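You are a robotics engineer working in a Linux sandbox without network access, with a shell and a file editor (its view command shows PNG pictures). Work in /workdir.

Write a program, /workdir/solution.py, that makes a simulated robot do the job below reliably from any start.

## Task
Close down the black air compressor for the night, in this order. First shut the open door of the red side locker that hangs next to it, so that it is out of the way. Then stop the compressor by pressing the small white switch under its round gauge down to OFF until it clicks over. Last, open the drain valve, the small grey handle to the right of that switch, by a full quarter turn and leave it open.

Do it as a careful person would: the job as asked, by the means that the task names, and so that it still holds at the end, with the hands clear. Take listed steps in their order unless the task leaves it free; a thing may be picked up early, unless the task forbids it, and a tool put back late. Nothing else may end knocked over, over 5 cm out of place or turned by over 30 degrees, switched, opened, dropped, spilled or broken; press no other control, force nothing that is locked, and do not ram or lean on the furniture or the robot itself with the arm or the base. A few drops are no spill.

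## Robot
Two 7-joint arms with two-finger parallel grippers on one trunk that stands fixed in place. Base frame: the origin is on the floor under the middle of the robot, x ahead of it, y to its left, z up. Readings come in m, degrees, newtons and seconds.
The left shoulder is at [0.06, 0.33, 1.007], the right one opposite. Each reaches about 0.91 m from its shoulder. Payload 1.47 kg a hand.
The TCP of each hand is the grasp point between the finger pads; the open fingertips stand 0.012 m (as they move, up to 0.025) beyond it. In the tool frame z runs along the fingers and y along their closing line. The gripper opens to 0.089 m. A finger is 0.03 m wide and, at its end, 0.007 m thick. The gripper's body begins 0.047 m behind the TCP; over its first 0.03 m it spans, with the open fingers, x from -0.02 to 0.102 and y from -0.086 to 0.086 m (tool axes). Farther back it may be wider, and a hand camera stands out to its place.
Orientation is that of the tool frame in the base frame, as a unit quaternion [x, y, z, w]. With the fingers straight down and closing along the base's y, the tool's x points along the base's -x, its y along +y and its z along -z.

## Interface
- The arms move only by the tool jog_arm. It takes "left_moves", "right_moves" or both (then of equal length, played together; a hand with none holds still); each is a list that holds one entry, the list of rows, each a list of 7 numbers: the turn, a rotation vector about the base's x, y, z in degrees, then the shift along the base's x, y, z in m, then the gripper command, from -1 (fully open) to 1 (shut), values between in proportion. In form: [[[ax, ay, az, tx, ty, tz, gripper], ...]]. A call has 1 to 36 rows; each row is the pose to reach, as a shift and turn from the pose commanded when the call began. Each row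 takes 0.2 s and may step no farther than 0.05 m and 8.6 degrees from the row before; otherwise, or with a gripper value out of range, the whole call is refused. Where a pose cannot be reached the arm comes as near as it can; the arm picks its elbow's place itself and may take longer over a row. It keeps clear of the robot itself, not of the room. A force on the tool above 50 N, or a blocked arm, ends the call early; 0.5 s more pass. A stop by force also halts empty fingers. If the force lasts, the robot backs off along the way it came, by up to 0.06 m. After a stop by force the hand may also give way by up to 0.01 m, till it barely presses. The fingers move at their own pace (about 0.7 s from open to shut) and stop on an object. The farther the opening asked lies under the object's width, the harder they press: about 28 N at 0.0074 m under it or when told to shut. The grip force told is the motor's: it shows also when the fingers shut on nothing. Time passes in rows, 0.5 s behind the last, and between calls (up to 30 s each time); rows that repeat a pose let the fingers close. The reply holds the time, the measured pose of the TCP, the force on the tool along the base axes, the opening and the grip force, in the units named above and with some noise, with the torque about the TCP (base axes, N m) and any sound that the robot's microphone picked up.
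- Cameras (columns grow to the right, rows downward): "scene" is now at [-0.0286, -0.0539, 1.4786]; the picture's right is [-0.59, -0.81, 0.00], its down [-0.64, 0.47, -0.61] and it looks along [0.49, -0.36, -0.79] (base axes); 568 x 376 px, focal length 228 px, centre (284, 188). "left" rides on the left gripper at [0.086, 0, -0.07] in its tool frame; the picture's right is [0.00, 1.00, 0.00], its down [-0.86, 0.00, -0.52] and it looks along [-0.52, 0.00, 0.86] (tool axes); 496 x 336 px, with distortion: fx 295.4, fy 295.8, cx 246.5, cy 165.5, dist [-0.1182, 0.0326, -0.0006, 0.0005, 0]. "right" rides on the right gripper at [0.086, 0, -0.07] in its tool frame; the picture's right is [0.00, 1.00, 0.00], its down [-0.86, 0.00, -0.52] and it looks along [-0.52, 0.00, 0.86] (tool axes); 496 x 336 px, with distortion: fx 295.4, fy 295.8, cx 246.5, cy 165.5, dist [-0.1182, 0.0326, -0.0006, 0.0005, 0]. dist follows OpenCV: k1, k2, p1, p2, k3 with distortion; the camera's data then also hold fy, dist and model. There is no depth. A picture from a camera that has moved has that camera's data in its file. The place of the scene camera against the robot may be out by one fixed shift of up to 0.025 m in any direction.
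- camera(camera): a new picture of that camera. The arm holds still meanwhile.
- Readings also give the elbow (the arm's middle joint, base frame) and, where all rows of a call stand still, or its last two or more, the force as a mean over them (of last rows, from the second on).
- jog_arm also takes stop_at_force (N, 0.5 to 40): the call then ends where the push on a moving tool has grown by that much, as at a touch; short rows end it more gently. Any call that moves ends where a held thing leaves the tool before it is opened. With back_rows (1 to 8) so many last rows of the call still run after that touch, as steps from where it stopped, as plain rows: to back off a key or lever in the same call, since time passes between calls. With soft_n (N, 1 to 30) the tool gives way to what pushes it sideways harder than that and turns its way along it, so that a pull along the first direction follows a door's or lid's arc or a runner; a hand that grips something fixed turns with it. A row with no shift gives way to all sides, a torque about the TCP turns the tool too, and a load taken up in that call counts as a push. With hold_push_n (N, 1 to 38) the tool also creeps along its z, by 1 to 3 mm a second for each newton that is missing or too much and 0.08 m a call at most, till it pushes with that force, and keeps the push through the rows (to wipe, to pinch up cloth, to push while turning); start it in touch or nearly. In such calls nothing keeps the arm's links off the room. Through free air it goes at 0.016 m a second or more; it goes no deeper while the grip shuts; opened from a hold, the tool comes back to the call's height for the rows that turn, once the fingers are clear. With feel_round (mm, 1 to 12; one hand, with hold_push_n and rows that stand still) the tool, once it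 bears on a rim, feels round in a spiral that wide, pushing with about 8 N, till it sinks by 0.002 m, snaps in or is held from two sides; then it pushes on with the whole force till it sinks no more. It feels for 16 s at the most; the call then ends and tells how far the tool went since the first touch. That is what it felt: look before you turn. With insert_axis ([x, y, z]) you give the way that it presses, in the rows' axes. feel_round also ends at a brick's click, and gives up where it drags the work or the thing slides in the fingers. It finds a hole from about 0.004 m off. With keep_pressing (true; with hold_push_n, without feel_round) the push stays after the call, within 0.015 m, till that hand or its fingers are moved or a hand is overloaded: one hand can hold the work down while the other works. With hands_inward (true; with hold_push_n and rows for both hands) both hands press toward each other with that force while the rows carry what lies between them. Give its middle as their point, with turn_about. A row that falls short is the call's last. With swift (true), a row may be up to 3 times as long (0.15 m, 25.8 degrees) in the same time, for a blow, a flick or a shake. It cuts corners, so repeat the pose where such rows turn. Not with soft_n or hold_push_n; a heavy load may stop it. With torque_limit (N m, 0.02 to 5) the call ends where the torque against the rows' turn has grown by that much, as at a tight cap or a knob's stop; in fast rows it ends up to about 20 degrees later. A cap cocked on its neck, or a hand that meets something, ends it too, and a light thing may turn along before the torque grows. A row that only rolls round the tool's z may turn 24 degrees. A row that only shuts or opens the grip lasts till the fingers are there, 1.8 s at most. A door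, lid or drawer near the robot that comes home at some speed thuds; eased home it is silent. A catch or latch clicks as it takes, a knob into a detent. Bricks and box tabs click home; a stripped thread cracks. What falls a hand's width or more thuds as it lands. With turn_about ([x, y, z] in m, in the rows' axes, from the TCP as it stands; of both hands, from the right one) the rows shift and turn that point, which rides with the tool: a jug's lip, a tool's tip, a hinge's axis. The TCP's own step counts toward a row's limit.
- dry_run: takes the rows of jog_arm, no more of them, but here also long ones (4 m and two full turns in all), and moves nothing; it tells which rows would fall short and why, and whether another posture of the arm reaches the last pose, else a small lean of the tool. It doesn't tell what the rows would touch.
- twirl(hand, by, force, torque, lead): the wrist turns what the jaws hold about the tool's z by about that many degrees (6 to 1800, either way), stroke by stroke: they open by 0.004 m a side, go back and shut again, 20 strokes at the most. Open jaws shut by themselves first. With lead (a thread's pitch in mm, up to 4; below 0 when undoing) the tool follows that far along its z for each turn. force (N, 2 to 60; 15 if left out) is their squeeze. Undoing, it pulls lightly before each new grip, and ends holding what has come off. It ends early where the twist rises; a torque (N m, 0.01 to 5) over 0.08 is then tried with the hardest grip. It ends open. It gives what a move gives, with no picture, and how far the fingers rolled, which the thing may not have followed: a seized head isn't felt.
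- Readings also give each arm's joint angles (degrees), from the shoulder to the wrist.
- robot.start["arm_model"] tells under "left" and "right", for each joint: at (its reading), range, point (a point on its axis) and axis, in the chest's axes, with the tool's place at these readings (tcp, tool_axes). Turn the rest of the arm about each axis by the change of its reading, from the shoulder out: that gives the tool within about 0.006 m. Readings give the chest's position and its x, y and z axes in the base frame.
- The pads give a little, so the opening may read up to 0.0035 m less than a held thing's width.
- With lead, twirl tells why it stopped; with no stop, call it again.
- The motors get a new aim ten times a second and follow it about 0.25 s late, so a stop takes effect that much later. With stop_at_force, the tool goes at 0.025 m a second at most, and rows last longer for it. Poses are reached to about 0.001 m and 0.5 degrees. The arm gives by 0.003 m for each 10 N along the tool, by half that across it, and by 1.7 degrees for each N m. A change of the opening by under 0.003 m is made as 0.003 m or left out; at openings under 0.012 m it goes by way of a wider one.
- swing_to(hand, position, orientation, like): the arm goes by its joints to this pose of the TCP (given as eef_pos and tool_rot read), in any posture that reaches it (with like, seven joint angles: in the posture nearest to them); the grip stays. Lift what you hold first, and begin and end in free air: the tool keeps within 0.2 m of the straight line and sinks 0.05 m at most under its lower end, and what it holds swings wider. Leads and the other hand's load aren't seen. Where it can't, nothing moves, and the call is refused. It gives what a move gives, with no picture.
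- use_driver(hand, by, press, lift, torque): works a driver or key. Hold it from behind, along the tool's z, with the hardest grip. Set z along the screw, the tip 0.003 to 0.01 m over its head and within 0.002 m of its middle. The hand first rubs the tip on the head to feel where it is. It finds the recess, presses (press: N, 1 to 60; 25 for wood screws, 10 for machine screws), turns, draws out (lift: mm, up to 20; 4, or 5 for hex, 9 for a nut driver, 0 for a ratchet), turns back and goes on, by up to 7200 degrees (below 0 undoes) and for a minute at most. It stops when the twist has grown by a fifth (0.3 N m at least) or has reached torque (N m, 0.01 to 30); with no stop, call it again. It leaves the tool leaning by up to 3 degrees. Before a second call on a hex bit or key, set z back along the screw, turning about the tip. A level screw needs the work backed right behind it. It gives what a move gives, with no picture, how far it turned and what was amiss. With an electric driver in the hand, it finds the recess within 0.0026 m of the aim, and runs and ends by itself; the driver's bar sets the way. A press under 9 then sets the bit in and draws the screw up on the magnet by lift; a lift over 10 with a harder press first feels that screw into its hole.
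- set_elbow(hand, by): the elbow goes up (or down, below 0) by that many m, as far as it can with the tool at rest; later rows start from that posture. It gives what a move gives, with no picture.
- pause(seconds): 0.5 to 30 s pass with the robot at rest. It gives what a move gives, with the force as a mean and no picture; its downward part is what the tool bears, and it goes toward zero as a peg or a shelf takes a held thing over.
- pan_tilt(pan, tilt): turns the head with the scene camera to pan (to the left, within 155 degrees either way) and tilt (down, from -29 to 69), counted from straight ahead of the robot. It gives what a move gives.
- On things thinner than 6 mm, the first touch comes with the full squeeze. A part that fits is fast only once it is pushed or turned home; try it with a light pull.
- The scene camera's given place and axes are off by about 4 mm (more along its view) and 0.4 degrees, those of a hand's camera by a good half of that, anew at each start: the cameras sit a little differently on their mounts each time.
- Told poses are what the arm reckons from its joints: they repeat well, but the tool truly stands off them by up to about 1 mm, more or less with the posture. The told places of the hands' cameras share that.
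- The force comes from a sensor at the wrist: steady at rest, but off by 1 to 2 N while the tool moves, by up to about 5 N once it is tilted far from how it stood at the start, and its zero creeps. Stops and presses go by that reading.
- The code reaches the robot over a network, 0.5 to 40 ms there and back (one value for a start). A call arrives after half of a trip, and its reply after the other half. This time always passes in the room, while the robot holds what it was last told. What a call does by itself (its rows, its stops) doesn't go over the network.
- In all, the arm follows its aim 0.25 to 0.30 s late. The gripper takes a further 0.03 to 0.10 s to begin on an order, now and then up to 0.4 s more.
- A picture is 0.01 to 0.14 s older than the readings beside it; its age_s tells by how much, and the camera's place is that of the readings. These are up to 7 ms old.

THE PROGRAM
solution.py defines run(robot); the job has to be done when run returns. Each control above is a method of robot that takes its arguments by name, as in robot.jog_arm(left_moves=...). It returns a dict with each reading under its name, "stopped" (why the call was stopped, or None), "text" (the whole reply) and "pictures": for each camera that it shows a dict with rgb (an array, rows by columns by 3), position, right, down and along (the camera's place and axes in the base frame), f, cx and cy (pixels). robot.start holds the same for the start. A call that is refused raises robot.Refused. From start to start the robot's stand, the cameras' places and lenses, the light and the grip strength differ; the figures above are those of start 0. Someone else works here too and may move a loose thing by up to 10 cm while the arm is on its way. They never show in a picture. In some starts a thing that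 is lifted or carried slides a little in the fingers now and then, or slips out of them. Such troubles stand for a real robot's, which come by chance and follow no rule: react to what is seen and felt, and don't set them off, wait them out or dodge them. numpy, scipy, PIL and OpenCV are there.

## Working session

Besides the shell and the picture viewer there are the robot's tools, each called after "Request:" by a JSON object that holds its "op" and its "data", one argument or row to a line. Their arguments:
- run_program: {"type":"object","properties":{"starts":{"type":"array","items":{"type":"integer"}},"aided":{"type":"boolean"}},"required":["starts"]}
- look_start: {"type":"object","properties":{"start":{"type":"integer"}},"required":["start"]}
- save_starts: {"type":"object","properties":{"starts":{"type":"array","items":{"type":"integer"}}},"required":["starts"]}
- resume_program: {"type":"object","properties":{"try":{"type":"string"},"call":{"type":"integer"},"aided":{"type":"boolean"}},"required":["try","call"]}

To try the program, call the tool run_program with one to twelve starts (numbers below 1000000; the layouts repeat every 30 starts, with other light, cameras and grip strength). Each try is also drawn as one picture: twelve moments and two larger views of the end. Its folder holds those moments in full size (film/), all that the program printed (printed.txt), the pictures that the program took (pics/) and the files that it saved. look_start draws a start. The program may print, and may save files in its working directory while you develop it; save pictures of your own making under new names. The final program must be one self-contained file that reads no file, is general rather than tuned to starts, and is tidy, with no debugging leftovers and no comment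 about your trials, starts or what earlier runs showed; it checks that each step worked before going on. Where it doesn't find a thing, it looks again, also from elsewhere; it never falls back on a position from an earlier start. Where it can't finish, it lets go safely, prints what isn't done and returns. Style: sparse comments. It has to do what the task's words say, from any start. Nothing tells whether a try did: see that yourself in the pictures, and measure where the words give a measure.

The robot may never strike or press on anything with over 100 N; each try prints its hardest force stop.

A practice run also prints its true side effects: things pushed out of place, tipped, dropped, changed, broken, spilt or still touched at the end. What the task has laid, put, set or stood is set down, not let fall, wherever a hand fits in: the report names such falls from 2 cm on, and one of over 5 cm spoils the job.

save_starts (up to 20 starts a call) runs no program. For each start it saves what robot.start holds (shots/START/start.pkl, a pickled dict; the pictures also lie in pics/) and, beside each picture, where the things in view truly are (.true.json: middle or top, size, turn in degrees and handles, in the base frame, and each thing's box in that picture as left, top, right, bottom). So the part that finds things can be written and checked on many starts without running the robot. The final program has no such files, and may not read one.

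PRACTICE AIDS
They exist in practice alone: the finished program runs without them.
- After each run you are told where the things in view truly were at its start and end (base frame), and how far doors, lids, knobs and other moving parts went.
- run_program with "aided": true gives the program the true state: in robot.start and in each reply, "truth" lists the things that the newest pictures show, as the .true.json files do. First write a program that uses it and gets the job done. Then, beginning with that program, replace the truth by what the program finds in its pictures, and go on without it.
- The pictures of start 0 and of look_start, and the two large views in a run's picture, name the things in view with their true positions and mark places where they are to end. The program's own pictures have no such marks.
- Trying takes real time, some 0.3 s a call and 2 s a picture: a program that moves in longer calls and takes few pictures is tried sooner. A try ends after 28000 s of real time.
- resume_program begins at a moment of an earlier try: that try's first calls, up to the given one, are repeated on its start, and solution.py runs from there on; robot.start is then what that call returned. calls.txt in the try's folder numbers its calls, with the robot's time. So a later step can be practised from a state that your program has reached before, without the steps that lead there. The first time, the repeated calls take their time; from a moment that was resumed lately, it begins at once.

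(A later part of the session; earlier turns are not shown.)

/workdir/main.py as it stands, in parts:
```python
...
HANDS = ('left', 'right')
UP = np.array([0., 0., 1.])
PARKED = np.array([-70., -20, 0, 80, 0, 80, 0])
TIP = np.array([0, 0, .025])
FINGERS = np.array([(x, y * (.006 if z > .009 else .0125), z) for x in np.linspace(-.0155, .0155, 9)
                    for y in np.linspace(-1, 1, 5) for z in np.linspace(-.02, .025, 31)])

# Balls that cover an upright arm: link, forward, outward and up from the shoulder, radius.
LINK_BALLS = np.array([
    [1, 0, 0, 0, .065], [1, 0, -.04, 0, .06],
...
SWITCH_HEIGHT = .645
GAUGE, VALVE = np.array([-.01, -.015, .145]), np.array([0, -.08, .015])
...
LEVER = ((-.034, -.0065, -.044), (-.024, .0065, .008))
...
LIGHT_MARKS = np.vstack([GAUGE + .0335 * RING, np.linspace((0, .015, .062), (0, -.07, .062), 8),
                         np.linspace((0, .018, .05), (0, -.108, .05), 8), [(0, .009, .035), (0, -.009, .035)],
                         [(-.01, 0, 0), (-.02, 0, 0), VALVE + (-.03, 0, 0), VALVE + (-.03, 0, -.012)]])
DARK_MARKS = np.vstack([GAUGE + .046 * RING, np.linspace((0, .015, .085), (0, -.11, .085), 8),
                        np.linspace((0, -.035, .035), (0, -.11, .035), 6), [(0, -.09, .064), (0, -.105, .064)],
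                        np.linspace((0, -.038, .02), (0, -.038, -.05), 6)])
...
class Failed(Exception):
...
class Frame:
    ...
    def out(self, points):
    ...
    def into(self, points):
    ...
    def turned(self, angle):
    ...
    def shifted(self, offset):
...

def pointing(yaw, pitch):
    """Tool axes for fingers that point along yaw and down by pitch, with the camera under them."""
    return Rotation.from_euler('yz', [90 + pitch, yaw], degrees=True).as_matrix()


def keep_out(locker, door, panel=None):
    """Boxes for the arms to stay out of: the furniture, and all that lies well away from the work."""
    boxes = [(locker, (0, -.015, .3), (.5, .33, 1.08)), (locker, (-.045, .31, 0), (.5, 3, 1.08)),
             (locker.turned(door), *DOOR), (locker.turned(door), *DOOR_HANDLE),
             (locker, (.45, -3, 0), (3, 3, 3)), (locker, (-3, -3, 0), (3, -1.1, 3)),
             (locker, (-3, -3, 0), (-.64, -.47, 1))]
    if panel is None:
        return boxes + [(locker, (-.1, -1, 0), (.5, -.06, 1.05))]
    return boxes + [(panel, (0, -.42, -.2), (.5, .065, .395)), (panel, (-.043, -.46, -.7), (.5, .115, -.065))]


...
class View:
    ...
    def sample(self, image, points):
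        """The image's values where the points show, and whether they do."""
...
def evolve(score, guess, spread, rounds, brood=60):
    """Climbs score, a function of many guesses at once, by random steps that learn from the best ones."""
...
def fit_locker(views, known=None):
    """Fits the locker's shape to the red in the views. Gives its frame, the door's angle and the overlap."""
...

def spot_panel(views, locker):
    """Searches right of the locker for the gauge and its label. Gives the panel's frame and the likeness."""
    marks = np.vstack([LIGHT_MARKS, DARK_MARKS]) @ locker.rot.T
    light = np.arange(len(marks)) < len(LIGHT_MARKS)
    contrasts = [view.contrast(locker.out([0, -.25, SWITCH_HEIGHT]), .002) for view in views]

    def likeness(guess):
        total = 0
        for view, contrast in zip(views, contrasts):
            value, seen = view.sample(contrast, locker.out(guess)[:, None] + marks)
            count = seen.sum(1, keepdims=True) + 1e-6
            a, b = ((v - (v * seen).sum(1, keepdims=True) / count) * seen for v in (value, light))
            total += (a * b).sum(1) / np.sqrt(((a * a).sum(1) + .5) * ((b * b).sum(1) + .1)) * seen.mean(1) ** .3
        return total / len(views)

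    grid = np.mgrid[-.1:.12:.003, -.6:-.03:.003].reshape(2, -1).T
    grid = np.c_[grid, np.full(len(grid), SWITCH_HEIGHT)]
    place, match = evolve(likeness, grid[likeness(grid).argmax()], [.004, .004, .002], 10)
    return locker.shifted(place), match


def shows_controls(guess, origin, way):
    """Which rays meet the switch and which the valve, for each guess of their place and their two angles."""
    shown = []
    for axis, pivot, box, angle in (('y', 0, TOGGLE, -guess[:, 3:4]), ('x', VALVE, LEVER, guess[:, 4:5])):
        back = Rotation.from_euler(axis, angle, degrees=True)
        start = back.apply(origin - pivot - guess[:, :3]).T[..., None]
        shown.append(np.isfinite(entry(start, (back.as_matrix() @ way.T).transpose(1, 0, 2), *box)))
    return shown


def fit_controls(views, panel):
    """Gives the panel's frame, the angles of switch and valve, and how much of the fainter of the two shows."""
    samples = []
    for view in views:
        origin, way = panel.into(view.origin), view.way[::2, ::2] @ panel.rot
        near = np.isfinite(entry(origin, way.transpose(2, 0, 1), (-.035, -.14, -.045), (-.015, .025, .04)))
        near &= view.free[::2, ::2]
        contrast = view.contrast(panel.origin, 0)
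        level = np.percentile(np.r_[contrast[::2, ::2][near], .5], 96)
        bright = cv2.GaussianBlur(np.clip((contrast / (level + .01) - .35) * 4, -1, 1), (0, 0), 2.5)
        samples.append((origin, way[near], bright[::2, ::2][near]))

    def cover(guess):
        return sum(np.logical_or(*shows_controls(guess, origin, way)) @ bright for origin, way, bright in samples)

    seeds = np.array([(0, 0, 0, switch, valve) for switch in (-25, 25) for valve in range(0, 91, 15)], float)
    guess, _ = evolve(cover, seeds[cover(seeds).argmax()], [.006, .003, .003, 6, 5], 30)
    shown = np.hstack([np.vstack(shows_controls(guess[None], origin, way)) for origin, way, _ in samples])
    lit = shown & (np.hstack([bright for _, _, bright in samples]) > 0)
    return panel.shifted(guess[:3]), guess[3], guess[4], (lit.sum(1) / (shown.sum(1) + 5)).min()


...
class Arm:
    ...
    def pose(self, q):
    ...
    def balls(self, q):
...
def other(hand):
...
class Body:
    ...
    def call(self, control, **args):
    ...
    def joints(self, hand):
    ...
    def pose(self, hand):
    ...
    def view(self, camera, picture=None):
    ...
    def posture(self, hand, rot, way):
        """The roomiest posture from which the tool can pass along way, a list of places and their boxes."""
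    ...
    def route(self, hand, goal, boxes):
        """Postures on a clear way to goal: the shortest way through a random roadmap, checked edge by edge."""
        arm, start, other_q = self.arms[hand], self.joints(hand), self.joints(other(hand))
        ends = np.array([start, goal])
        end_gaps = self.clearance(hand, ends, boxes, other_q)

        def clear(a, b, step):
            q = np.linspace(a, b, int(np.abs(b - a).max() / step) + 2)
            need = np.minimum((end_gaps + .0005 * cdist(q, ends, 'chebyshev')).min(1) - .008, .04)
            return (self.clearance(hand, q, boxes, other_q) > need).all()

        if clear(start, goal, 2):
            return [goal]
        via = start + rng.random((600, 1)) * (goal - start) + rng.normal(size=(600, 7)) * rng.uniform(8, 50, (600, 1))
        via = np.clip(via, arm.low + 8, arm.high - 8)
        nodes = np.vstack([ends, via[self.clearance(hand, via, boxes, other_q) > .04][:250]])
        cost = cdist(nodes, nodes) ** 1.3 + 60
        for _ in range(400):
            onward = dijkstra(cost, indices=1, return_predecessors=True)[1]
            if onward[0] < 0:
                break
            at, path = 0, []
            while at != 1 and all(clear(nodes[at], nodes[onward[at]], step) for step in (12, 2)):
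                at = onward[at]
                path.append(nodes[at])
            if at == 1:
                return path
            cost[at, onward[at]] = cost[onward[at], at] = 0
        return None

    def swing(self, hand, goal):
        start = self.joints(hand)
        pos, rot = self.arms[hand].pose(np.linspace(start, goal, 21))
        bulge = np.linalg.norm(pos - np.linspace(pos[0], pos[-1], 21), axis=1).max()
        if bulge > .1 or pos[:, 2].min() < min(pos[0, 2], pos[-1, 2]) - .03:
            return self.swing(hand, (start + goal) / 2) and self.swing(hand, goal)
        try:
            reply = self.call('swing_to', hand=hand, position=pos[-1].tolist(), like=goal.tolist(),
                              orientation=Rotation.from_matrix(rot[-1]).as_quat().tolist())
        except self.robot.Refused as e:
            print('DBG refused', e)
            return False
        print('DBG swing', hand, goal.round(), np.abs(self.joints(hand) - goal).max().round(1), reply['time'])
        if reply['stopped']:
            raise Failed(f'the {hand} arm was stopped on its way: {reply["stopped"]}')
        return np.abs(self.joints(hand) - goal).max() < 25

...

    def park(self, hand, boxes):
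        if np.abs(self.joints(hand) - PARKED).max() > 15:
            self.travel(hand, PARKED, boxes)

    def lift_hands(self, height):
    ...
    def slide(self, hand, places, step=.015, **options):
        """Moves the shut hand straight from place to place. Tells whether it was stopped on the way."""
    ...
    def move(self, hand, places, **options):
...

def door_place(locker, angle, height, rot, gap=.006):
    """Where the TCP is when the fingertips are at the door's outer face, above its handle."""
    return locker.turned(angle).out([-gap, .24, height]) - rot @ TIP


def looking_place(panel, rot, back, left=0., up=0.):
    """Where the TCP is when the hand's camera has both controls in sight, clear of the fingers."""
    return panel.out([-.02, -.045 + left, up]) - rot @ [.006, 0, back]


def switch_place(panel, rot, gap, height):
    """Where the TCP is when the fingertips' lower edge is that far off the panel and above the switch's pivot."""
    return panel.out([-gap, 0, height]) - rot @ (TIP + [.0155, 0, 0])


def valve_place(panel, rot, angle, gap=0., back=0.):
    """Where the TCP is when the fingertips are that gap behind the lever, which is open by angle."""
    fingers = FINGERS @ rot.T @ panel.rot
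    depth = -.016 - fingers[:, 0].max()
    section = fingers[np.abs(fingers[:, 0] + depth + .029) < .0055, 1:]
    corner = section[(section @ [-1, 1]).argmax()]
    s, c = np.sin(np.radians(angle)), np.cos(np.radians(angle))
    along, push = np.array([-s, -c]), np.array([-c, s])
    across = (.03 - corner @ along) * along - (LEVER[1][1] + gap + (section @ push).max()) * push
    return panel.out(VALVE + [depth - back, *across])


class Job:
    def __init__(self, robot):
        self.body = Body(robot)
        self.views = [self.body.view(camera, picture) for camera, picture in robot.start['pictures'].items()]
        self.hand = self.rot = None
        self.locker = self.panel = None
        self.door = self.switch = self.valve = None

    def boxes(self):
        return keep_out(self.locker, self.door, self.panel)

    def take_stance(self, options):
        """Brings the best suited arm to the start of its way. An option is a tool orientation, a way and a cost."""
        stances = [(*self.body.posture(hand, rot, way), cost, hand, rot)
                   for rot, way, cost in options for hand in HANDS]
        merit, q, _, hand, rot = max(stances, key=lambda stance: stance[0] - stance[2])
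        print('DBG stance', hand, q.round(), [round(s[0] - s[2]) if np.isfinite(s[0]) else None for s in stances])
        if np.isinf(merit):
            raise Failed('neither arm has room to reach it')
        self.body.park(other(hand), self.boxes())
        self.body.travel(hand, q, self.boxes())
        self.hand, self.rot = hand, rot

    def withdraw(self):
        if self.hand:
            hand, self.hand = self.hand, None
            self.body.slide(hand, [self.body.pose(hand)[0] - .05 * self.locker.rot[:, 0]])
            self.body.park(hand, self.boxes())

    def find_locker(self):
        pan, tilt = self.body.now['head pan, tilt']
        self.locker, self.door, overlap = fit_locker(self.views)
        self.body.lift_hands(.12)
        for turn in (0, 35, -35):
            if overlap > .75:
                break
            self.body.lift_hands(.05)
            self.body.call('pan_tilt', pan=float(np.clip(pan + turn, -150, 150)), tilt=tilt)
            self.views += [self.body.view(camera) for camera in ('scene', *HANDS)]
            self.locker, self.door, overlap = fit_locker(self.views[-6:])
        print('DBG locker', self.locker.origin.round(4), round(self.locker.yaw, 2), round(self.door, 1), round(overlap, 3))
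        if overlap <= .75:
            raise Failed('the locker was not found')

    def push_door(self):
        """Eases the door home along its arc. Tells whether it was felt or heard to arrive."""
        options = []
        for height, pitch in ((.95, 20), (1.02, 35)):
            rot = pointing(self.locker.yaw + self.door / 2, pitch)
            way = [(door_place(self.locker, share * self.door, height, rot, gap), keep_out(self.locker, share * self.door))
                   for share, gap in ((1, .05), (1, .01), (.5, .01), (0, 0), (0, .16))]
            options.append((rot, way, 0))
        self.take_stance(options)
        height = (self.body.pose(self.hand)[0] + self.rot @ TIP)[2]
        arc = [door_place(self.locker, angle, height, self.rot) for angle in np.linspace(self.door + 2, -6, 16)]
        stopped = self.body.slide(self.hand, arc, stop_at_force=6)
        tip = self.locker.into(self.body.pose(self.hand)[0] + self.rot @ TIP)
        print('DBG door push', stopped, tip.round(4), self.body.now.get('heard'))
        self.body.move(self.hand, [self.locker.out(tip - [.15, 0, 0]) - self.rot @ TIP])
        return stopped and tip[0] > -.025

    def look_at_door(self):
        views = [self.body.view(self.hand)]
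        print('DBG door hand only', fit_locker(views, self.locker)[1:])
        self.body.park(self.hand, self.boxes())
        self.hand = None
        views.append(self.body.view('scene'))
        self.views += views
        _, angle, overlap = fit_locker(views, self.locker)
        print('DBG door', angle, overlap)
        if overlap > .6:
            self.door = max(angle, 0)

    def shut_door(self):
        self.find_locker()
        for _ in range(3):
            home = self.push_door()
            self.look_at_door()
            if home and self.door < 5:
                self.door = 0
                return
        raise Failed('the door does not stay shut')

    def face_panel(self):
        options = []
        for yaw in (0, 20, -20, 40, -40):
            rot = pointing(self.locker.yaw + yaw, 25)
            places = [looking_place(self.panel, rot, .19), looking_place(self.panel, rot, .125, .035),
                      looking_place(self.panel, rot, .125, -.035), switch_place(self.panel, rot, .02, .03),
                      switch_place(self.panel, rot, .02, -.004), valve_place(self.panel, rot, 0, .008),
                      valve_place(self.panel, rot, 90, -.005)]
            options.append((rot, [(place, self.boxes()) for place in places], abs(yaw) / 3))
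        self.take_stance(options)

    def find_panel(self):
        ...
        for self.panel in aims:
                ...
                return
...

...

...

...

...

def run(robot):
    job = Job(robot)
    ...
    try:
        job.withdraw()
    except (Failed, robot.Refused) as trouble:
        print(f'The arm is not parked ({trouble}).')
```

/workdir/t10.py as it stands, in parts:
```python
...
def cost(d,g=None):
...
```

```bash
cd /workdir && python3 - <<'EOF'
s=open('main.py').read()
def rep(a,b,new):
    global s
    i=s.index(a);j=s.index(b,i);s=s[:i]+new+s[j:]
rep("FINGERS = np","\n# Balls that cover an upright",'''# Points that fill the shut fingers, pads and backing, in the tool frame.
FINGERS = np.hstack([np.mgrid[-.015:.015:9j, -.007:.007:5j, -.016:.024:41j].reshape(3, -1),
                     np.mgrid[-.0085:.0085:5j, -.0125:.0125:5j, -.02:.016:37j].reshape(3, -1)]).T
''')
s=s.replace("TIP = np.array([0, 0, .025])\n","")
rep("def pointing","def keep_out",'''def pointing(yaw, pitch, slant=0):
    """Tool axes for fingers that point along yaw and down by pitch, then slant to the left, the camera under them."""
    return Rotation.from_euler('xyz', [-slant, 90 + pitch, yaw], degrees=True).as_matrix()


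''')
# coarse panel: height prior
s=s.replace("        return total / len(views)\n","        return total / len(views) - .01 * ((guess[:, 2] - SWITCH_HEIGHT) / .004) ** 2\n")
rep("    seeds = np.array([(0, 0, 0, switch, valve)","    shown = np.hstack",'''    seeds = np.mgrid[-.01:.01:3j, -.012:.012:5j, 0:1, -25:25:2j, 0:90:7j].reshape(5, -1).T
    guess, _ = evolve(cover, seeds[cover(seeds).argmax()], [.005, .003, .003, 6, 5], 30)
''')
rep("    def swing(self","    def park",'''    def hop(self, hand, goal):
        """A short swing. Tells whether it ended in the posture meant."""
        arm = self.arms[hand]
        pos, rot = arm.pose(goal)
        try:
            reply = self.call('swing_to', hand=hand, position=pos[0].tolist(), like=goal.tolist(),
                              orientation=Rotation.from_matrix(rot[0]).as_quat().tolist())
        except self.robot.Refused as e:
            print('DBG refused', hand, goal.round(), e)
            return False
        if reply['stopped']:
            raise Failed(f'the {hand} arm was stopped on its way: {reply["stopped"]}')
        off = np.linalg.norm(arm.balls(goal) - arm.balls(self.joints(hand)), axis=2).max()
        if off > .015: print('DBG hop', hand, goal.round(), self.joints(hand).round(), off.round(3))
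        return off < .03

    def travel(self, hand, goal, boxes):
        """Goes in short hops, since on a long swing the arm may pick another posture."""
        for _ in range(5):
            path = self.route(hand, goal, boxes)
            print('DBG travel', hand, self.joints(hand).round(), [q.round().tolist() for q in path], self.now['time'])
            hops = [q for a, b in zip([self.joints(hand), *path], path)
                    for q in np.linspace(a, b, int(np.abs(b - a).max() / 15) + 2)[1:]]
            if hops and all(self.hop(hand, q) for q in hops):
                return
        raise Failed(f'no clear way was found for the {hand} arm')

''')
s=s.replace("            cost[at, onward[at]] = cost[onward[at], at] = 0\n        return None","            cost[at, onward[at]] = cost[onward[at], at] = 0\n        return []")
rep("def door_place","def looking_place",'''def door_place(locker, rot, angle, height, gap=0.):
    """Where the TCP is when the fingers are that gap off the door's outer face, above its handle."""
    door = locker.turned(angle)
    return door.out([-gap - (FINGERS @ rot.T @ door.rot)[:, 0].max(), .24, height])


''')
rep("def switch_place","class Job",'''def switch_place(panel, rot, gap, height):
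    """Where the TCP is when the fingertips' lower edge is that far off the panel and above the switch's pivot."""
    return panel.out([-gap, 0, height]) - rot @ [.015, 0, .024]


def valve_place(panel, rot, angle, gap=0., back=0.):
    """Where the TCP is when the fingers are that gap behind the lever, which is open by angle."""
    fingers = FINGERS @ rot.T @ panel.rot
    depth = -.014 - fingers[:, 0].max()
    section = fingers[np.abs(fingers[:, 0] + depth + .029) < .0052, 1:]
    corner = section[(section @ [-1, 2]).argmax()]
    s, c = np.sin(np.radians(angle)), np.cos(np.radians(angle))
    along, push = np.array([-s, -c]), np.array([-c, s])
    across = (.033 - corner @ along) * along - (LEVER[1][1] + gap + (section @ push).max()) * push
    return panel.out(VALVE + [depth - back, *across])


''')
rep("class Job","def run(robot)",'''class Job:
    def __init__(self, robot):
        self.body = Body(robot)
        self.views = [self.body.view(camera, picture) for camera, picture in robot.start['pictures'].items()]
        self.hand = self.rot = None
        self.locker = self.panel = None
        self.door = self.switch = self.valve = None

    def boxes(self):
        return keep_out(self.locker, self.door, self.panel)

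    def take_stance(self, options):
        """Brings the best suited arm to the start of its way. Options are tool axes and a way, the better first."""
        stances = [(*self.body.posture(hand, rot, way), 4 * rank, hand, rot)
                   for rank, (rot, way) in enumerate(options) for hand in HANDS]
        merit, q, _, hand, rot = max(stances, key=lambda s: s[0] - s[2] + 15 * (s[3] == self.hand))
        print('DBG stance', hand, q.round(), [round(s[0] - s[2]) if np.isfinite(s[0]) else None for s in stances])
        if np.isinf(merit):
            raise Failed('neither arm has room to get there')
        self.hand = None
        self.body.park(other(hand), self.boxes())
        self.body.travel(hand, q, self.boxes())
        self.hand, self.rot = hand, rot

    def look_down(self, left):
        """Looks down the front of the furniture, that far left of the door's hinge."""
        place = self.locker.out([-.22, left, 1.14])
        self.take_stance([(pointing(self.locker.yaw + yaw, 90), [(place, self.boxes())]) for yaw in (0, 25, -25)])
        self.views.append(self.body.view(self.hand))
        return self.views[-1]

    def withdraw(self):
        if self.hand:
            self.body.slide(self.hand, [self.body.pose(self.hand)[0] - .06 * self.locker.rot[:, 0]])

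    def find_locker(self):
        pan, tilt = self.body.now['head pan, tilt']
        self.locker, self.door, overlap = fit_locker(self.views)
        self.body.lift_hands(.12)
        for turn in (0, 35, -35):
            if overlap > .75:
                break
            self.body.lift_hands(.05)
            self.body.call('pan_tilt', pan=float(np.clip(pan + turn, -150, 150)), tilt=tilt)
            self.views += [self.body.view(camera) for camera in ('scene', *HANDS)]
            self.locker, self.door, overlap = fit_locker(self.views[-6:])
        print('DBG locker', self.locker.origin.round(4), round(self.locker.yaw, 2), round(self.door, 1), round(overlap, 3))
        if overlap <= .75:
            raise Failed('the locker was not found')

    def push_door(self):
        """Eases the door home along its arc. Tells whether it was felt to arrive."""
        options = []
        for height, pitch in ((.96, 20), (1.065, 90), (1.02, 35)):
            rot = pointing(self.locker.yaw + self.door / 2, pitch)
            options.append((rot, [(door_place(self.locker, rot, share * self.door, height, gap),
                                   keep_out(self.locker, share * self.door))
                                  for share, gap in ((1, .05), (1, 0), (.5, 0), (0, 0), (0, .1))]))
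        self.take_stance(options)
        height = self.body.pose(self.hand)[0][2]
        arc = [door_place(self.locker, self.rot, angle, height) for angle in np.linspace(self.door + 3, -5, 16)]
        stopped = self.body.slide(self.hand, arc, stop_at_force=6)
        here = self.body.pose(self.hand)[0]
        short = (door_place(self.locker, self.rot, 0, height) - here) @ self.locker.rot[:, 0]
        print('DBG door push', stopped, short.round(4), self.body.now.get('heard'), self.body.now[self.hand + '_force'])
        self.body.move(self.hand, [here - .1 * self.locker.rot[:, 0]])
        return stopped and short < .018

    def shut_door(self):
        self.find_locker()
        for _ in range(3):
            home = self.push_door()
            if home:
                self.door = 0
            for left in (.08, -.05):
                _, angle, overlap = fit_locker([self.look_down(left)], self.locker)
                print('DBG door', angle, overlap)
                if overlap > .7:
                    self.door = max(angle, 0)
                    break
            if home and self.door < 5:
                self.door = 0
                return
        raise Failed('the door does not stay shut')

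    def face_panel(self):
        options = []
        for slant in (0, -20, 20, -40, 40):
            rot = pointing(self.locker.yaw, 25, slant)
            places = [looking_place(self.panel, rot, .17), looking_place(self.panel, rot, .125, .035),
                      looking_place(self.panel, rot, .125, -.035), switch_place(self.panel, rot, .02, .03),
                      switch_place(self.panel, rot, .02, -.004), valve_place(self.panel, rot, 0, .008),
                      valve_place(self.panel, rot, 90, -.005)]
            options.append((rot, [(place, self.boxes()) for place in places]))
        self.take_stance(options)

    def find_controls(self):
        for left in (None, -.2, -.35, -.1):
            views = [view for view in self.views if view.on_hand] if left is None else [self.look_down(left)]
            spots = [spot_panel(view, self.locker) for view in views]
            print('DBG spots', [(self.locker.into(s[0].origin).round(3).tolist(), round(float(s[1]), 2)) for s in spots])
            panel, match = max(spots, key=lambda spot: spot[1])
            if match > .55:
                self.panel = panel
                self.face_panel()
                if self.see_controls():
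                    return
                self.withdraw()
        raise Failed('the gauge and its switch were not found')

    def see_controls(self):
        """Measures place and angles of the switch and the valve from two sides. Tells whether they were made out."""
        for back, up in ((.125, 0), (.15, .015), (.135, -.01)):
            views = []
            for left in (.035, -.035):
                self.body.move(self.hand, [looking_place(self.panel, self.rot, back, left, up)])
                views.append(self.body.view(self.hand))
            panel, switch, valve, shown = fit_controls(views, self.panel)
            print('DBG controls', panel.origin.round(4), round(switch, 1), round(valve, 1), round(shown, 2))
            if shown > .5:
                self.panel, self.switch, self.valve = panel, switch, valve
                return True
        return False

    def check_controls(self):
        if not self.see_controls():
            raise Failed('the switch and the valve could not be made out')

    def press_switch(self, lowest):
        def at(gap, height):
            return switch_place(self.panel, self.rot, gap, height)

        gap = .02
        self.body.move(self.hand, [at(.055, .03)])
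        if self.body.slide(self.hand, [at(gap, .03)], step=.003, stop_at_force=5):
            gap += (at(gap, .03) - self.body.pose(self.hand)[0]) @ self.panel.rot[:, 0] + .005
            self.body.move(self.hand, [at(gap, .03)])
        stopped = self.body.slide(self.hand, [at(gap, lowest)], step=.0015, stop_at_force=8)
        print('DBG switch', gap, stopped, self.body.now.get('heard'), self.body.now[self.hand + '_force'])
        self.body.move(self.hand, [at(gap, .025), at(.06, .03)])

    def switch_off(self):
        self.find_controls()
        for lowest in (-.003, -.006, -.009):
            if self.switch > -10:
                self.press_switch(lowest)
                self.check_controls()
        if self.switch > -10:
            raise Failed('the switch does not click over')

    def turn_valve(self, beyond):
        """Pushes the lever round, and at last straight up against its stop."""
        def at(angle, gap=0., back=0.):
            return valve_place(self.panel, self.rot, angle, gap, back)

        def force():
            return np.array(self.body.now[f'{self.hand}_force'])

        start = float(np.clip(self.valve, 0, 80))
        self.body.move(self.hand, [at(start, .009, .04)])
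        self.body.move(self.hand, [at(start, .009)], step=.004, stop_at_force=6)
        unloaded = force()
        arc = [at(angle) for angle in np.linspace(start, 80, int((80 - start) / 4) + 1)]
        if not self.body.slide(self.hand, arc, step=.003, stop_at_force=22):
            print('DBG arc', force() - unloaded)
            more = max(20 - np.linalg.norm(force() - unloaded), 8)
            self.body.slide(self.hand, [at(86), at(86) + beyond * UP], step=.001, stop_at_force=float(more))
        here = self.body.pose(self.hand)[0]
        print('DBG end', (self.panel.into(here) - self.panel.into(at(90))).round(4), force(), bool(self.body.now['stopped']))
        away = here + self.panel.rot @ [0, .003, -.007]
        self.body.move(self.hand, [away, away - .04 * self.panel.rot[:, 0]])

    def open_valve(self):
        for beyond in (.01, .013, .016):
            self.turn_valve(beyond)
            self.check_controls()
            if self.valve > 87:
                break
        else:
            raise Failed(f'the valve opens by only {self.valve:.0f} degrees')
        if self.switch > -10:
            raise Failed('the switch is no longer at OFF')


''')
rep("def spot_panel","def shows_controls",'''def spot_panel(view, locker):
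    """Searches right of the locker for the gauge and its label. Gives the panel's frame and the likeness."""
    marks = np.vstack([LIGHT_MARKS, DARK_MARKS]) @ locker.rot.T
    light = np.arange(len(marks)) < len(LIGHT_MARKS)
    contrast = view.contrast(locker.out([0, -.25, SWITCH_HEIGHT]), .002)

    def likeness(guess):
        value, seen = view.sample(contrast, locker.out(guess)[:, None] + marks)
        count = seen.sum(1, keepdims=True) + 1e-6
        a, b = ((v - (v * seen).sum(1, keepdims=True) / count) * seen for v in (value, light))
        match = (a * b).sum(1) / np.sqrt(((a * a).sum(1) + .5) * ((b * b).sum(1) + .1))
        return match * seen.mean(1) ** .3 - .01 * ((guess[:, 2] - SWITCH_HEIGHT) / .003) ** 2

    grid = np.mgrid[-.1:.12:.003, -.6:-.03:.003].reshape(2, -1).T
    grid = np.c_[grid, np.full(len(grid), SWITCH_HEIGHT)]
    place, match = evolve(likeness, grid[likeness(grid).argmax()], [.004, .004, .002], 10)
    return locker.shifted(place), match


''')
s=s.replace("print(f'The arm is not parked ({trouble}).')","print(f'The hand could not draw back ({trouble}).')")
s=s.replace("job.withdraw()\n    except (Failed, robot.Refused) as trouble:","job.withdraw()\n    except robot.Refused as trouble:")
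open('main.py','w').write(s)
EOF
cp main.py solution.py; python3 -c "import solution"
```

```text
(no output)
```

Request:
{"op": "run_program", "data": {
  "starts": [0,1,2,3]
}}

```text
start 0: the program ran to its end; ended at 113 s after 70 calls; force stops 0; side effects: none; picture: runs/013_start0/film.png
truly, at the start (base frame, m): side locker door middle [0.562, -0.319, 0.7], turned to 40.0 degrees (shut 0.0, open 100.0); compressor switch middle [0.377, -0.596, 0.653], turned to 25.0 degrees (shut -25.0, open 25.0); drain valve middle [0.317, -0.649, 0.65], turned to -0.0 degrees (shut 0.0, open 90.0); pressure needle middle [0.38, -0.606, 0.787], turned to -107.3 degrees (shut -135.0, open 135.0)
truly, at the end (base frame, m): side locker door middle [0.655, -0.369, 0.7], turned to -0.0 degrees (shut 0.0, open 100.0); compressor switch middle [0.377, -0.596, 0.637], turned to -25.0 degrees (shut -25.0, open 25.0); drain valve middle [0.31, -0.656, 0.66], turned to 90.0 degrees (shut 0.0, open 90.0)
truly, parts that move: side locker door turns from 0 (shut) to 100 (open) degrees: 40 at the start, -0 to 40 on the way, -0 at the end; compressor switch turns from -25 (shut) to 25 (open) degrees: 25 at the start, -25 to 25 on the way, -25 at the end; drain valve turns from 0 (shut) to 90 (open) degrees: -0 at the start, -0 to 90 on the way, 90 at the end; pressure needle turns from -135 (shut) to 135 (open) degrees: -107.3 at the start, -107.3 to 106.5 on the way, 106.5 at the end; top tool chest drawer slides from 0 (shut) to 302 (open) mm: 0 at the start, 0 to 0 on the way, 0 at the end; second tool chest drawer slides from 0 (shut) to 302 (open) mm: 0 at the start, 0 to 0 on the way, 0 at the end; third tool chest drawer slides from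 0 (shut) to 302 (open) mm: 0 at the start, 0 to 0 on the way, 0 at the end
DBG locker [ 0.5395 -0.4705  0.    ] -44.78 39.6 0.938
DBG stance left [  33.   28.   31.  106. -119.   45.  -54.] [62, 49, None, None, 50, 44]
DBG travel right [-60. -42.  21. 114.  14. 105. 140.] [[-70.0, -20.0, 0.0, 80.0, 0.0, 80.0, 0.0]] 4.2
DBG travel left [  29.   18.   20.   72.   -6.   91. -133.] [[44.0, 6.0, 32.0, 91.0, -79.0, 66.0, -90.0], [33.0, 28.0, 31.0, 106.0, -119.0, 45.0, -54.0]] 15.9
DBG door push True -0.0034 click [-2.9, 2.8, 0.9]
DBG stance right [  -1.  -16.    9.  105.    3.   91. -127.] [None, 68, None, 61, None, 60]
DBG travel left [  30.   40.   22.   85. -123.   31.  -60.] [[-70.0, -20.0, 0.0, 80.0, 0.0, 80.0, 0.0]] 36.4
DBG hop left [-37.   0.   7.  82. -41.  64. -20.] [-24.   0.  -5.  82. -41.  64. -20.] 0.019
DBG travel right [-68. -20.  -1.  80.  -1.  80.   0.] [[-1.0, -16.0, 9.0, 105.0, 3.0, 91.0, -127.0]] 49.5
DBG door -0.5518448351750491 0.9161434660836079
DBG spots [([-0.01, -0.202, 0.644], 0.84), ([-0.1, -0.594, 0.645], -0.0), ([-0.007, -0.204, 0.642], 0.66)]
DBG stance right [  3.  40.  10. 144. -82.  77. -12.] [None, None, None, None, None, None, None, 36, None, 29]
DBG travel right [  -2.  -16.   11.  105.    3.   91. -127.] [[3.0, 40.0, 10.0, 144.0, -82.0, 77.0, -12.0]] 59.4
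DBG controls [ 0.3891 -0.6058  0.6448] 21.3 0.5 0.9
DBG switch 0.02 False click [-1.1, 0.8, 4.8]
DBG controls [ 0.3887 -0.606   0.6428] -20.3 -0.7 0.95
DBG arc [ 1.8  0.1 -5.2]
DBG end [-0.0008 -0.      0.0018] [-3.2  4.  -2.1] True
DBG controls [ 0.3885 -0.6055  0.6436] -22.4 90.6 0.94
The door is shut, the switch is OFF and the drain valve is open.

start 1: the program ran to its end; ended at 114 s after 72 calls; force stops 0; side effects: none; picture: runs/013_start1/film.png
truly, at the start (base frame, m): side locker door middle [0.623, 0.121, 0.7], turned to 40.0 degrees (shut 0.0, open 100.0); compressor switch middle [0.688, -0.205, 0.653], turned to 25.0 degrees (shut -25.0, open 25.0); drain valve middle [0.683, -0.285, 0.65], turned to -0.0 degrees (shut 0.0, open 90.0); pressure needle middle [0.697, -0.21, 0.787], turned to -106.8 degrees (shut -135.0, open 135.0)
truly, at the end (base frame, m): side locker door middle [0.724, 0.152, 0.7], turned to -0.0 degrees (shut 0.0, open 100.0); compressor switch middle [0.688, -0.205, 0.637], turned to -25.0 degrees (shut -25.0, open 25.0); drain valve middle [0.683, -0.295, 0.66], turned to 90.0 degrees (shut 0.0, open 90.0); pressure needle middle [0.697, -0.211, 0.794], turned to -67.0 degrees (shut -135.0, open 135.0)
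truly, parts that move: side locker door turns from 0 (shut) to 100 (open) degrees: 40 at the start, -0 to 40 on the way, -0 at the end; compressor switch turns from -25 (shut) to 25 (open) degrees: 25 at the start, -25 to 25 on the way, -25 at the end; drain valve turns from 0 (shut) to 90 (open) degrees: -0 at the start, -0 to 90 on the way, 90 at the end; pressure needle turns from -135 (shut) to 135 (open) degrees: -106.8 at the start, -106.8 to 108.4 on the way, -67 at the end
DBG locker [0.7177 0.002  0.    ] -0.19 39.6 0.923
DBG stance left [ 46.  -5.  -3. 144. -97.  58. -44.] [62, 60, None, None, 51, 51]
DBG travel right [  81.  -26.  -44.   98.  -18.  102. -143.] [[-70.0, -20.0, 0.0, 80.0, 0.0, 80.0, 0.0]] 3.7
DBG travel left [  40.   -7.  -11.   97.   -1.   90. -151.] [[49.0, 1.0, -1.0, 129.0, -44.0, 77.0, -83.0], [46.0, -5.0, -3.0, 144.0, -97.0, 58.0, -44.0]] 15.4
DBG door push True 0.0018 click [-0.2, 0.1, -0.5]
DBG stance left [  31.    7.   -2.   80.    0.   93. -126.] [60, 55, 61, 44, 51, 50]
DBG travel left [  35.   -1.  -15.  139. -117.   43.  -40.] [[34.0, 4.0, -6.0, 114.0, -66.0, 65.0, -89.0], [31.0, 7.0, -2.0, 80.0, 0.0, 93.0, -126.0]] 36.1
DBG door -0.029198705703406724 0.9039055603277015
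DBG spots [([-0.009, -0.208, 0.644], 0.86), ([-0.016, -0.209, 0.645], 0.65), ([-0.012, -0.207, 0.644], 0.71)]
DBG stance right [  32.   38.    2.  132. -120.   62.  -19.] [None, 42, None, 55, None, 32, None, 36, None, 33]
DBG travel left [  33.    7.   -4.   80.    0.   93. -126.] [[-70.0, -20.0, 0.0, 80.0, 0.0, 80.0, 0.0]] 45.5
DBG hop left [ 10.   1.  -3.  80.   0.  90. -98.] [ 21.   1. -15.  80.   1.  90. -98.] 0.016
DBG hop left [ -1.  -2.  -3.  80.   0.  88. -84.] [ 16.  -2. -19.  80.  -0.  88. -84.] 0.025
DBG travel right [-69. -20.  -1.  80.  -0.  80.   0.] [[32.0, 38.0, 2.0, 132.0, -120.0, 62.0, -19.0]] 59.1
DBG controls [ 0.7042 -0.2059  0.6452] 24.2 0.3 0.9
DBG switch 0.02 False click [-0.5, 0.0, 0.5]
DBG controls [ 0.7035 -0.2057  0.6439] -20.3 -0.8 0.98
DBG arc [-2.6 -0.5 -5.8]
DBG end [-0.0016 -0.0013  0.0017] [  0.2  -2.3 -14.8] False
DBG controls [ 0.7035 -0.2059  0.645 ] -22.2 90.8 0.96
The door is shut, the switch is OFF and the drain valve is open.

start 2: the program ran to its end; ended at 114 s after 72 calls; force stops 0; side effects: none; picture: runs/013_start2/film.png
truly, at the start (base frame, m): side locker door middle [0.673, 0.121, 0.7], turned to 40.0 degrees (shut 0.0, open 100.0); compressor switch middle [0.738, -0.205, 0.653], turned to 25.0 degrees (shut -25.0, open 25.0); drain valve middle [0.733, -0.285, 0.65], turned to -0.0 degrees (shut 0.0, open 90.0); pressure needle middle [0.747, -0.21, 0.787], turned to -106.8 degrees (shut -135.0, open 135.0)
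truly, at the end (base frame, m): side locker door middle [0.774, 0.152, 0.7], turned to -0.0 degrees (shut 0.0, open 100.0); compressor switch middle [0.738, -0.205, 0.637], turned to -25.0 degrees (shut -25.0, open 25.0); drain valve middle [0.733, -0.295, 0.66], turned to 90.0 degrees (shut 0.0, open 90.0); pressure needle middle [0.747, -0.21, 0.794], turned to -69.9 degrees (shut -135.0, open 135.0)
truly, parts that move: side locker door turns from 0 (shut) to 100 (open) degrees: 40 at the start, -0 to 40 on the way, -0 at the end; compressor switch turns from -25 (shut) to 25 (open) degrees: 25 at the start, -25 to 25 on the way, -25 at the end; drain valve turns from 0 (shut) to 90 (open) degrees: -0 at the start, -0 to 90 on the way, 90 at the end; pressure needle turns from -135 (shut) to 135 (open) degrees: -106.8 at the start, -106.8 to 108.4 on the way, -69.9 at the end
DBG locker [7.694e-01 2.000e-04 0.000e+00] -0.21 40.2 0.936
DBG stance left [  44.    2.   -5.  135. -100.   54.  -45.] [62, 60, None, None, 51, None]
DBG travel right [  92.  -38.  -52.   98.  -30.  105. -142.] [[-70.0, -20.0, 0.0, 80.0, 0.0, 80.0, 0.0]] 3.3
DBG travel left [  40.  -10.  -13.   94.   -2.   95. -153.] [[47.0, 6.0, -4.0, 122.0, -46.0, 75.0, -84.0], [44.0, 2.0, -5.0, 135.0, -100.0, 54.0, -45.0]] 15.4
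DBG door push True 0.0038 click [-1.3, 0.3, -0.3]
DBG stance left [ -10.   27.   58.   64.  -23.  100. -140.] [61, None, 60, None, 45, None]
DBG travel left [  30.    7.  -12.  129. -118.   39.  -40.] [[-10.0, 27.0, 58.0, 64.0, -23.0, 100.0, -140.0]] 36.6
DBG door -0.866963851159914 0.9441622803548423
DBG spots [([-0.011, -0.206, 0.645], 0.82), ([-0.009, -0.205, 0.645], 0.66), ([-0.008, -0.209, 0.643], 0.66)]
DBG stance right [  29.   41.    0.  124. -122.   58.  -23.] [None, 47, None, 56, None, 34, None, 36, None, 33]
DBG travel left [  -9.   26.   55.   64.  -22.  100. -141.] [[-70.0, -20.0, 0.0, 80.0, 0.0, 80.0, 0.0]] 44.3
DBG travel right [-69. -20.  -1.  80.  -1.  80.   0.] [[29.0, 41.0, 0.0, 124.0, -122.0, 58.0, -23.0]] 59.5
DBG controls [ 0.7557 -0.2039  0.6476] 23.1 0.6 0.89
DBG switch 0.02 False click [1.1, -0.6, 0.9]
DBG controls [ 0.7561 -0.2042  0.6459] -19.6 -0.1 0.97
DBG arc [-1.4  1.9 -5. ]
DBG end [-0.0017 -0.0008 -0.0007] [-4.1  1.8 -0.6] True
DBG controls [ 0.7545 -0.2039  0.647 ] -22.1 89.6 0.94
The door is shut, the switch is OFF and the drain valve is open.

start 3: the program ran to its end; ended at 110 s after 75 calls; force stops 0; side effects: none; picture: runs/013_start3/film.png
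truly, at the start (base frame, m): side locker door middle [0.319, 0.562, 0.7], turned to 40.0 degrees (shut 0.0, open 100.0); compressor switch middle [0.596, 0.377, 0.653], turned to 25.0 degrees (shut -25.0, open 25.0); drain valve middle [0.649, 0.317, 0.65], turned to -0.0 degrees (shut 0.0, open 90.0); top tool chest drawer middle [0.08, 1.142, 0.975], slid to 0.0 (shut 0.0, open 0.302); second tool chest drawer middle [0.08, 1.141, 0.919], slid to 0.0 (shut 0.0, open 0.302)
truly, at the end (base frame, m): side locker door middle [0.369, 0.655, 0.7], turned to -0.0 degrees (shut 0.0, open 100.0); compressor switch middle [0.596, 0.377, 0.637], turned to -24.9 degrees (shut -25.0, open 25.0); drain valve middle [0.656, 0.31, 0.66], turned to 90.0 degrees (shut 0.0, open 90.0); pressure needle middle [0.606, 0.379, 0.795], turned to -61.5 degrees (shut -135.0, open 135.0)
truly, parts that move: side locker door turns from 0 (shut) to 100 (open) degrees: 40 at the start, -0 to 40 on the way, -0 at the end; compressor switch turns from -25 (shut) to 25 (open) degrees: 25 at the start, -24.9 to 25 on the way, -24.9 at the end; drain valve turns from 0 (shut) to 90 (open) degrees: -0 at the start, -0 to 90 on the way, 90 at the end; top tool chest drawer slides from 0 (shut) to 302 (open) mm: 0 at the start, 0 to 0 on the way, 0 at the end; second tool chest drawer slides from 0 (shut) to 302 (open) mm: 0 at the start, 0 to 0 on the way, 0 at the end; pressure needle turns from -135 (shut) to 135 (open) degrees: -18.5 at the start, -61.5 to 108.4 on the way, -61.5 at the end
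DBG locker [0.4768 0.543  0.    ] 45.9 40.0 0.846
DBG stance left [-34. -59.  33. 160. 156. -44.  72.] [None, None, None, None, 27, None]
DBG travel right [  35.   20.   10.   56.   -4.  105. -137.] [[-70.0, -20.0, 0.0, 80.0, 0.0, 80.0, 0.0]] 3.7
DBG hop right [-18.  -0.   5.  68.  -2.  92. -68.] [ -2.  -0. -10.  68.  -2.  92. -68.] 0.023
DBG travel left [-81. -12.  -7.  94.  -1.  97.  92.] [[-60.0, -27.0, -9.0, 112.0, 48.0, 68.0, 78.0], [-42.0, -37.0, 9.0, 128.0, 82.0, 24.0, 79.0], [-20.0, -49.0, 32.0, 153.0, 123.0, -26.0, 75.0], [-34.0, -59.0, 33.0, 160.0, 156.0, -44.0, 72.0]] 16.6
DBG door push True 0.0 click [-0.7, 0.5, 0.7]
DBG stance left [-119.  -71.   30.  120.   34.  123.  138.] [61, None, 55, None, 53, None]
DBG travel left [-44. -47.   8. 159. 132. -25.  66.] [[-78.0, -49.0, 17.0, 148.0, 91.0, 34.0, 106.0], [-105.0, -64.0, 26.0, 139.0, 73.0, 88.0, 120.0], [-119.0, -71.0, 30.0, 120.0, 34.0, 123.0, 138.0]] 42.6
DBG hop left [-85. -53.  19. 146.  87.  47. 109.] [-81. -52.  17. 146.  85.  44. 110.] 0.016
DBG hop left [-92. -57.  21. 144.  82.  61. 113.] [-88. -56.  20. 144.  80.  57. 114.] 0.018
DBG hop left [-98. -61.  24. 141.  77.  74. 116.] [-94. -59.  22. 142.  75.  70. 117.] 0.021
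DBG hop left [-105.  -64.   26.  139.   73.   88.  120.] [-101.  -63.   25.  140.   70.   84.  121.] 0.023
DBG hop left [-110.  -67.   27.  133.   60.   99.  126.] [-106.  -65.   27.  133.   58.   96.  128.] 0.022
DBG hop left [-115.  -69.   29.  126.   47.  111.  132.] [-111.  -67.   28.  127.   46.  109.  134.] 0.018
DBG door 1.1133841658484616 0.9314530700681596
DBG spots [([-0.02, -0.196, 0.645], 0.71), ([0.056, -0.061, 0.645], 0.08), ([-0.016, -0.205, 0.643], 0.71)]
DBG stance left [-99. -52. 134. 130. -70.  33. -20.] [60, None, 46, None, 49, None, 6, None, None, None]
DBG travel left [-117.  -70.   30.  120.   34.  122.  140.] [[-106.0, -67.0, 59.0, 123.0, -0.0, 102.0, 118.0], [-83.0, -65.0, 116.0, 127.0, -42.0, 80.0, 57.0], [-99.0, -52.0, 134.0, 130.0, -70.0, 33.0, -20.0]] 54.0
DBG controls [0.6065 0.3886 0.6458] 26.1 -0.1 0.79
DBG switch 0.02 False click [0.6, 0.9, 0.5]
DBG controls [0.6068 0.3878 0.6451] -20.2 -0.8 0.95
DBG arc [-2.2 -0.5 -4.9]
DBG end [-0.0023 -0.0006  0.0002] [-2.2 -0.1  0.1] True
DBG controls [0.6066 0.3876 0.6465] -23.1 90.9 0.92
The door is shut, the switch is OFF and the drain valve is open.
```

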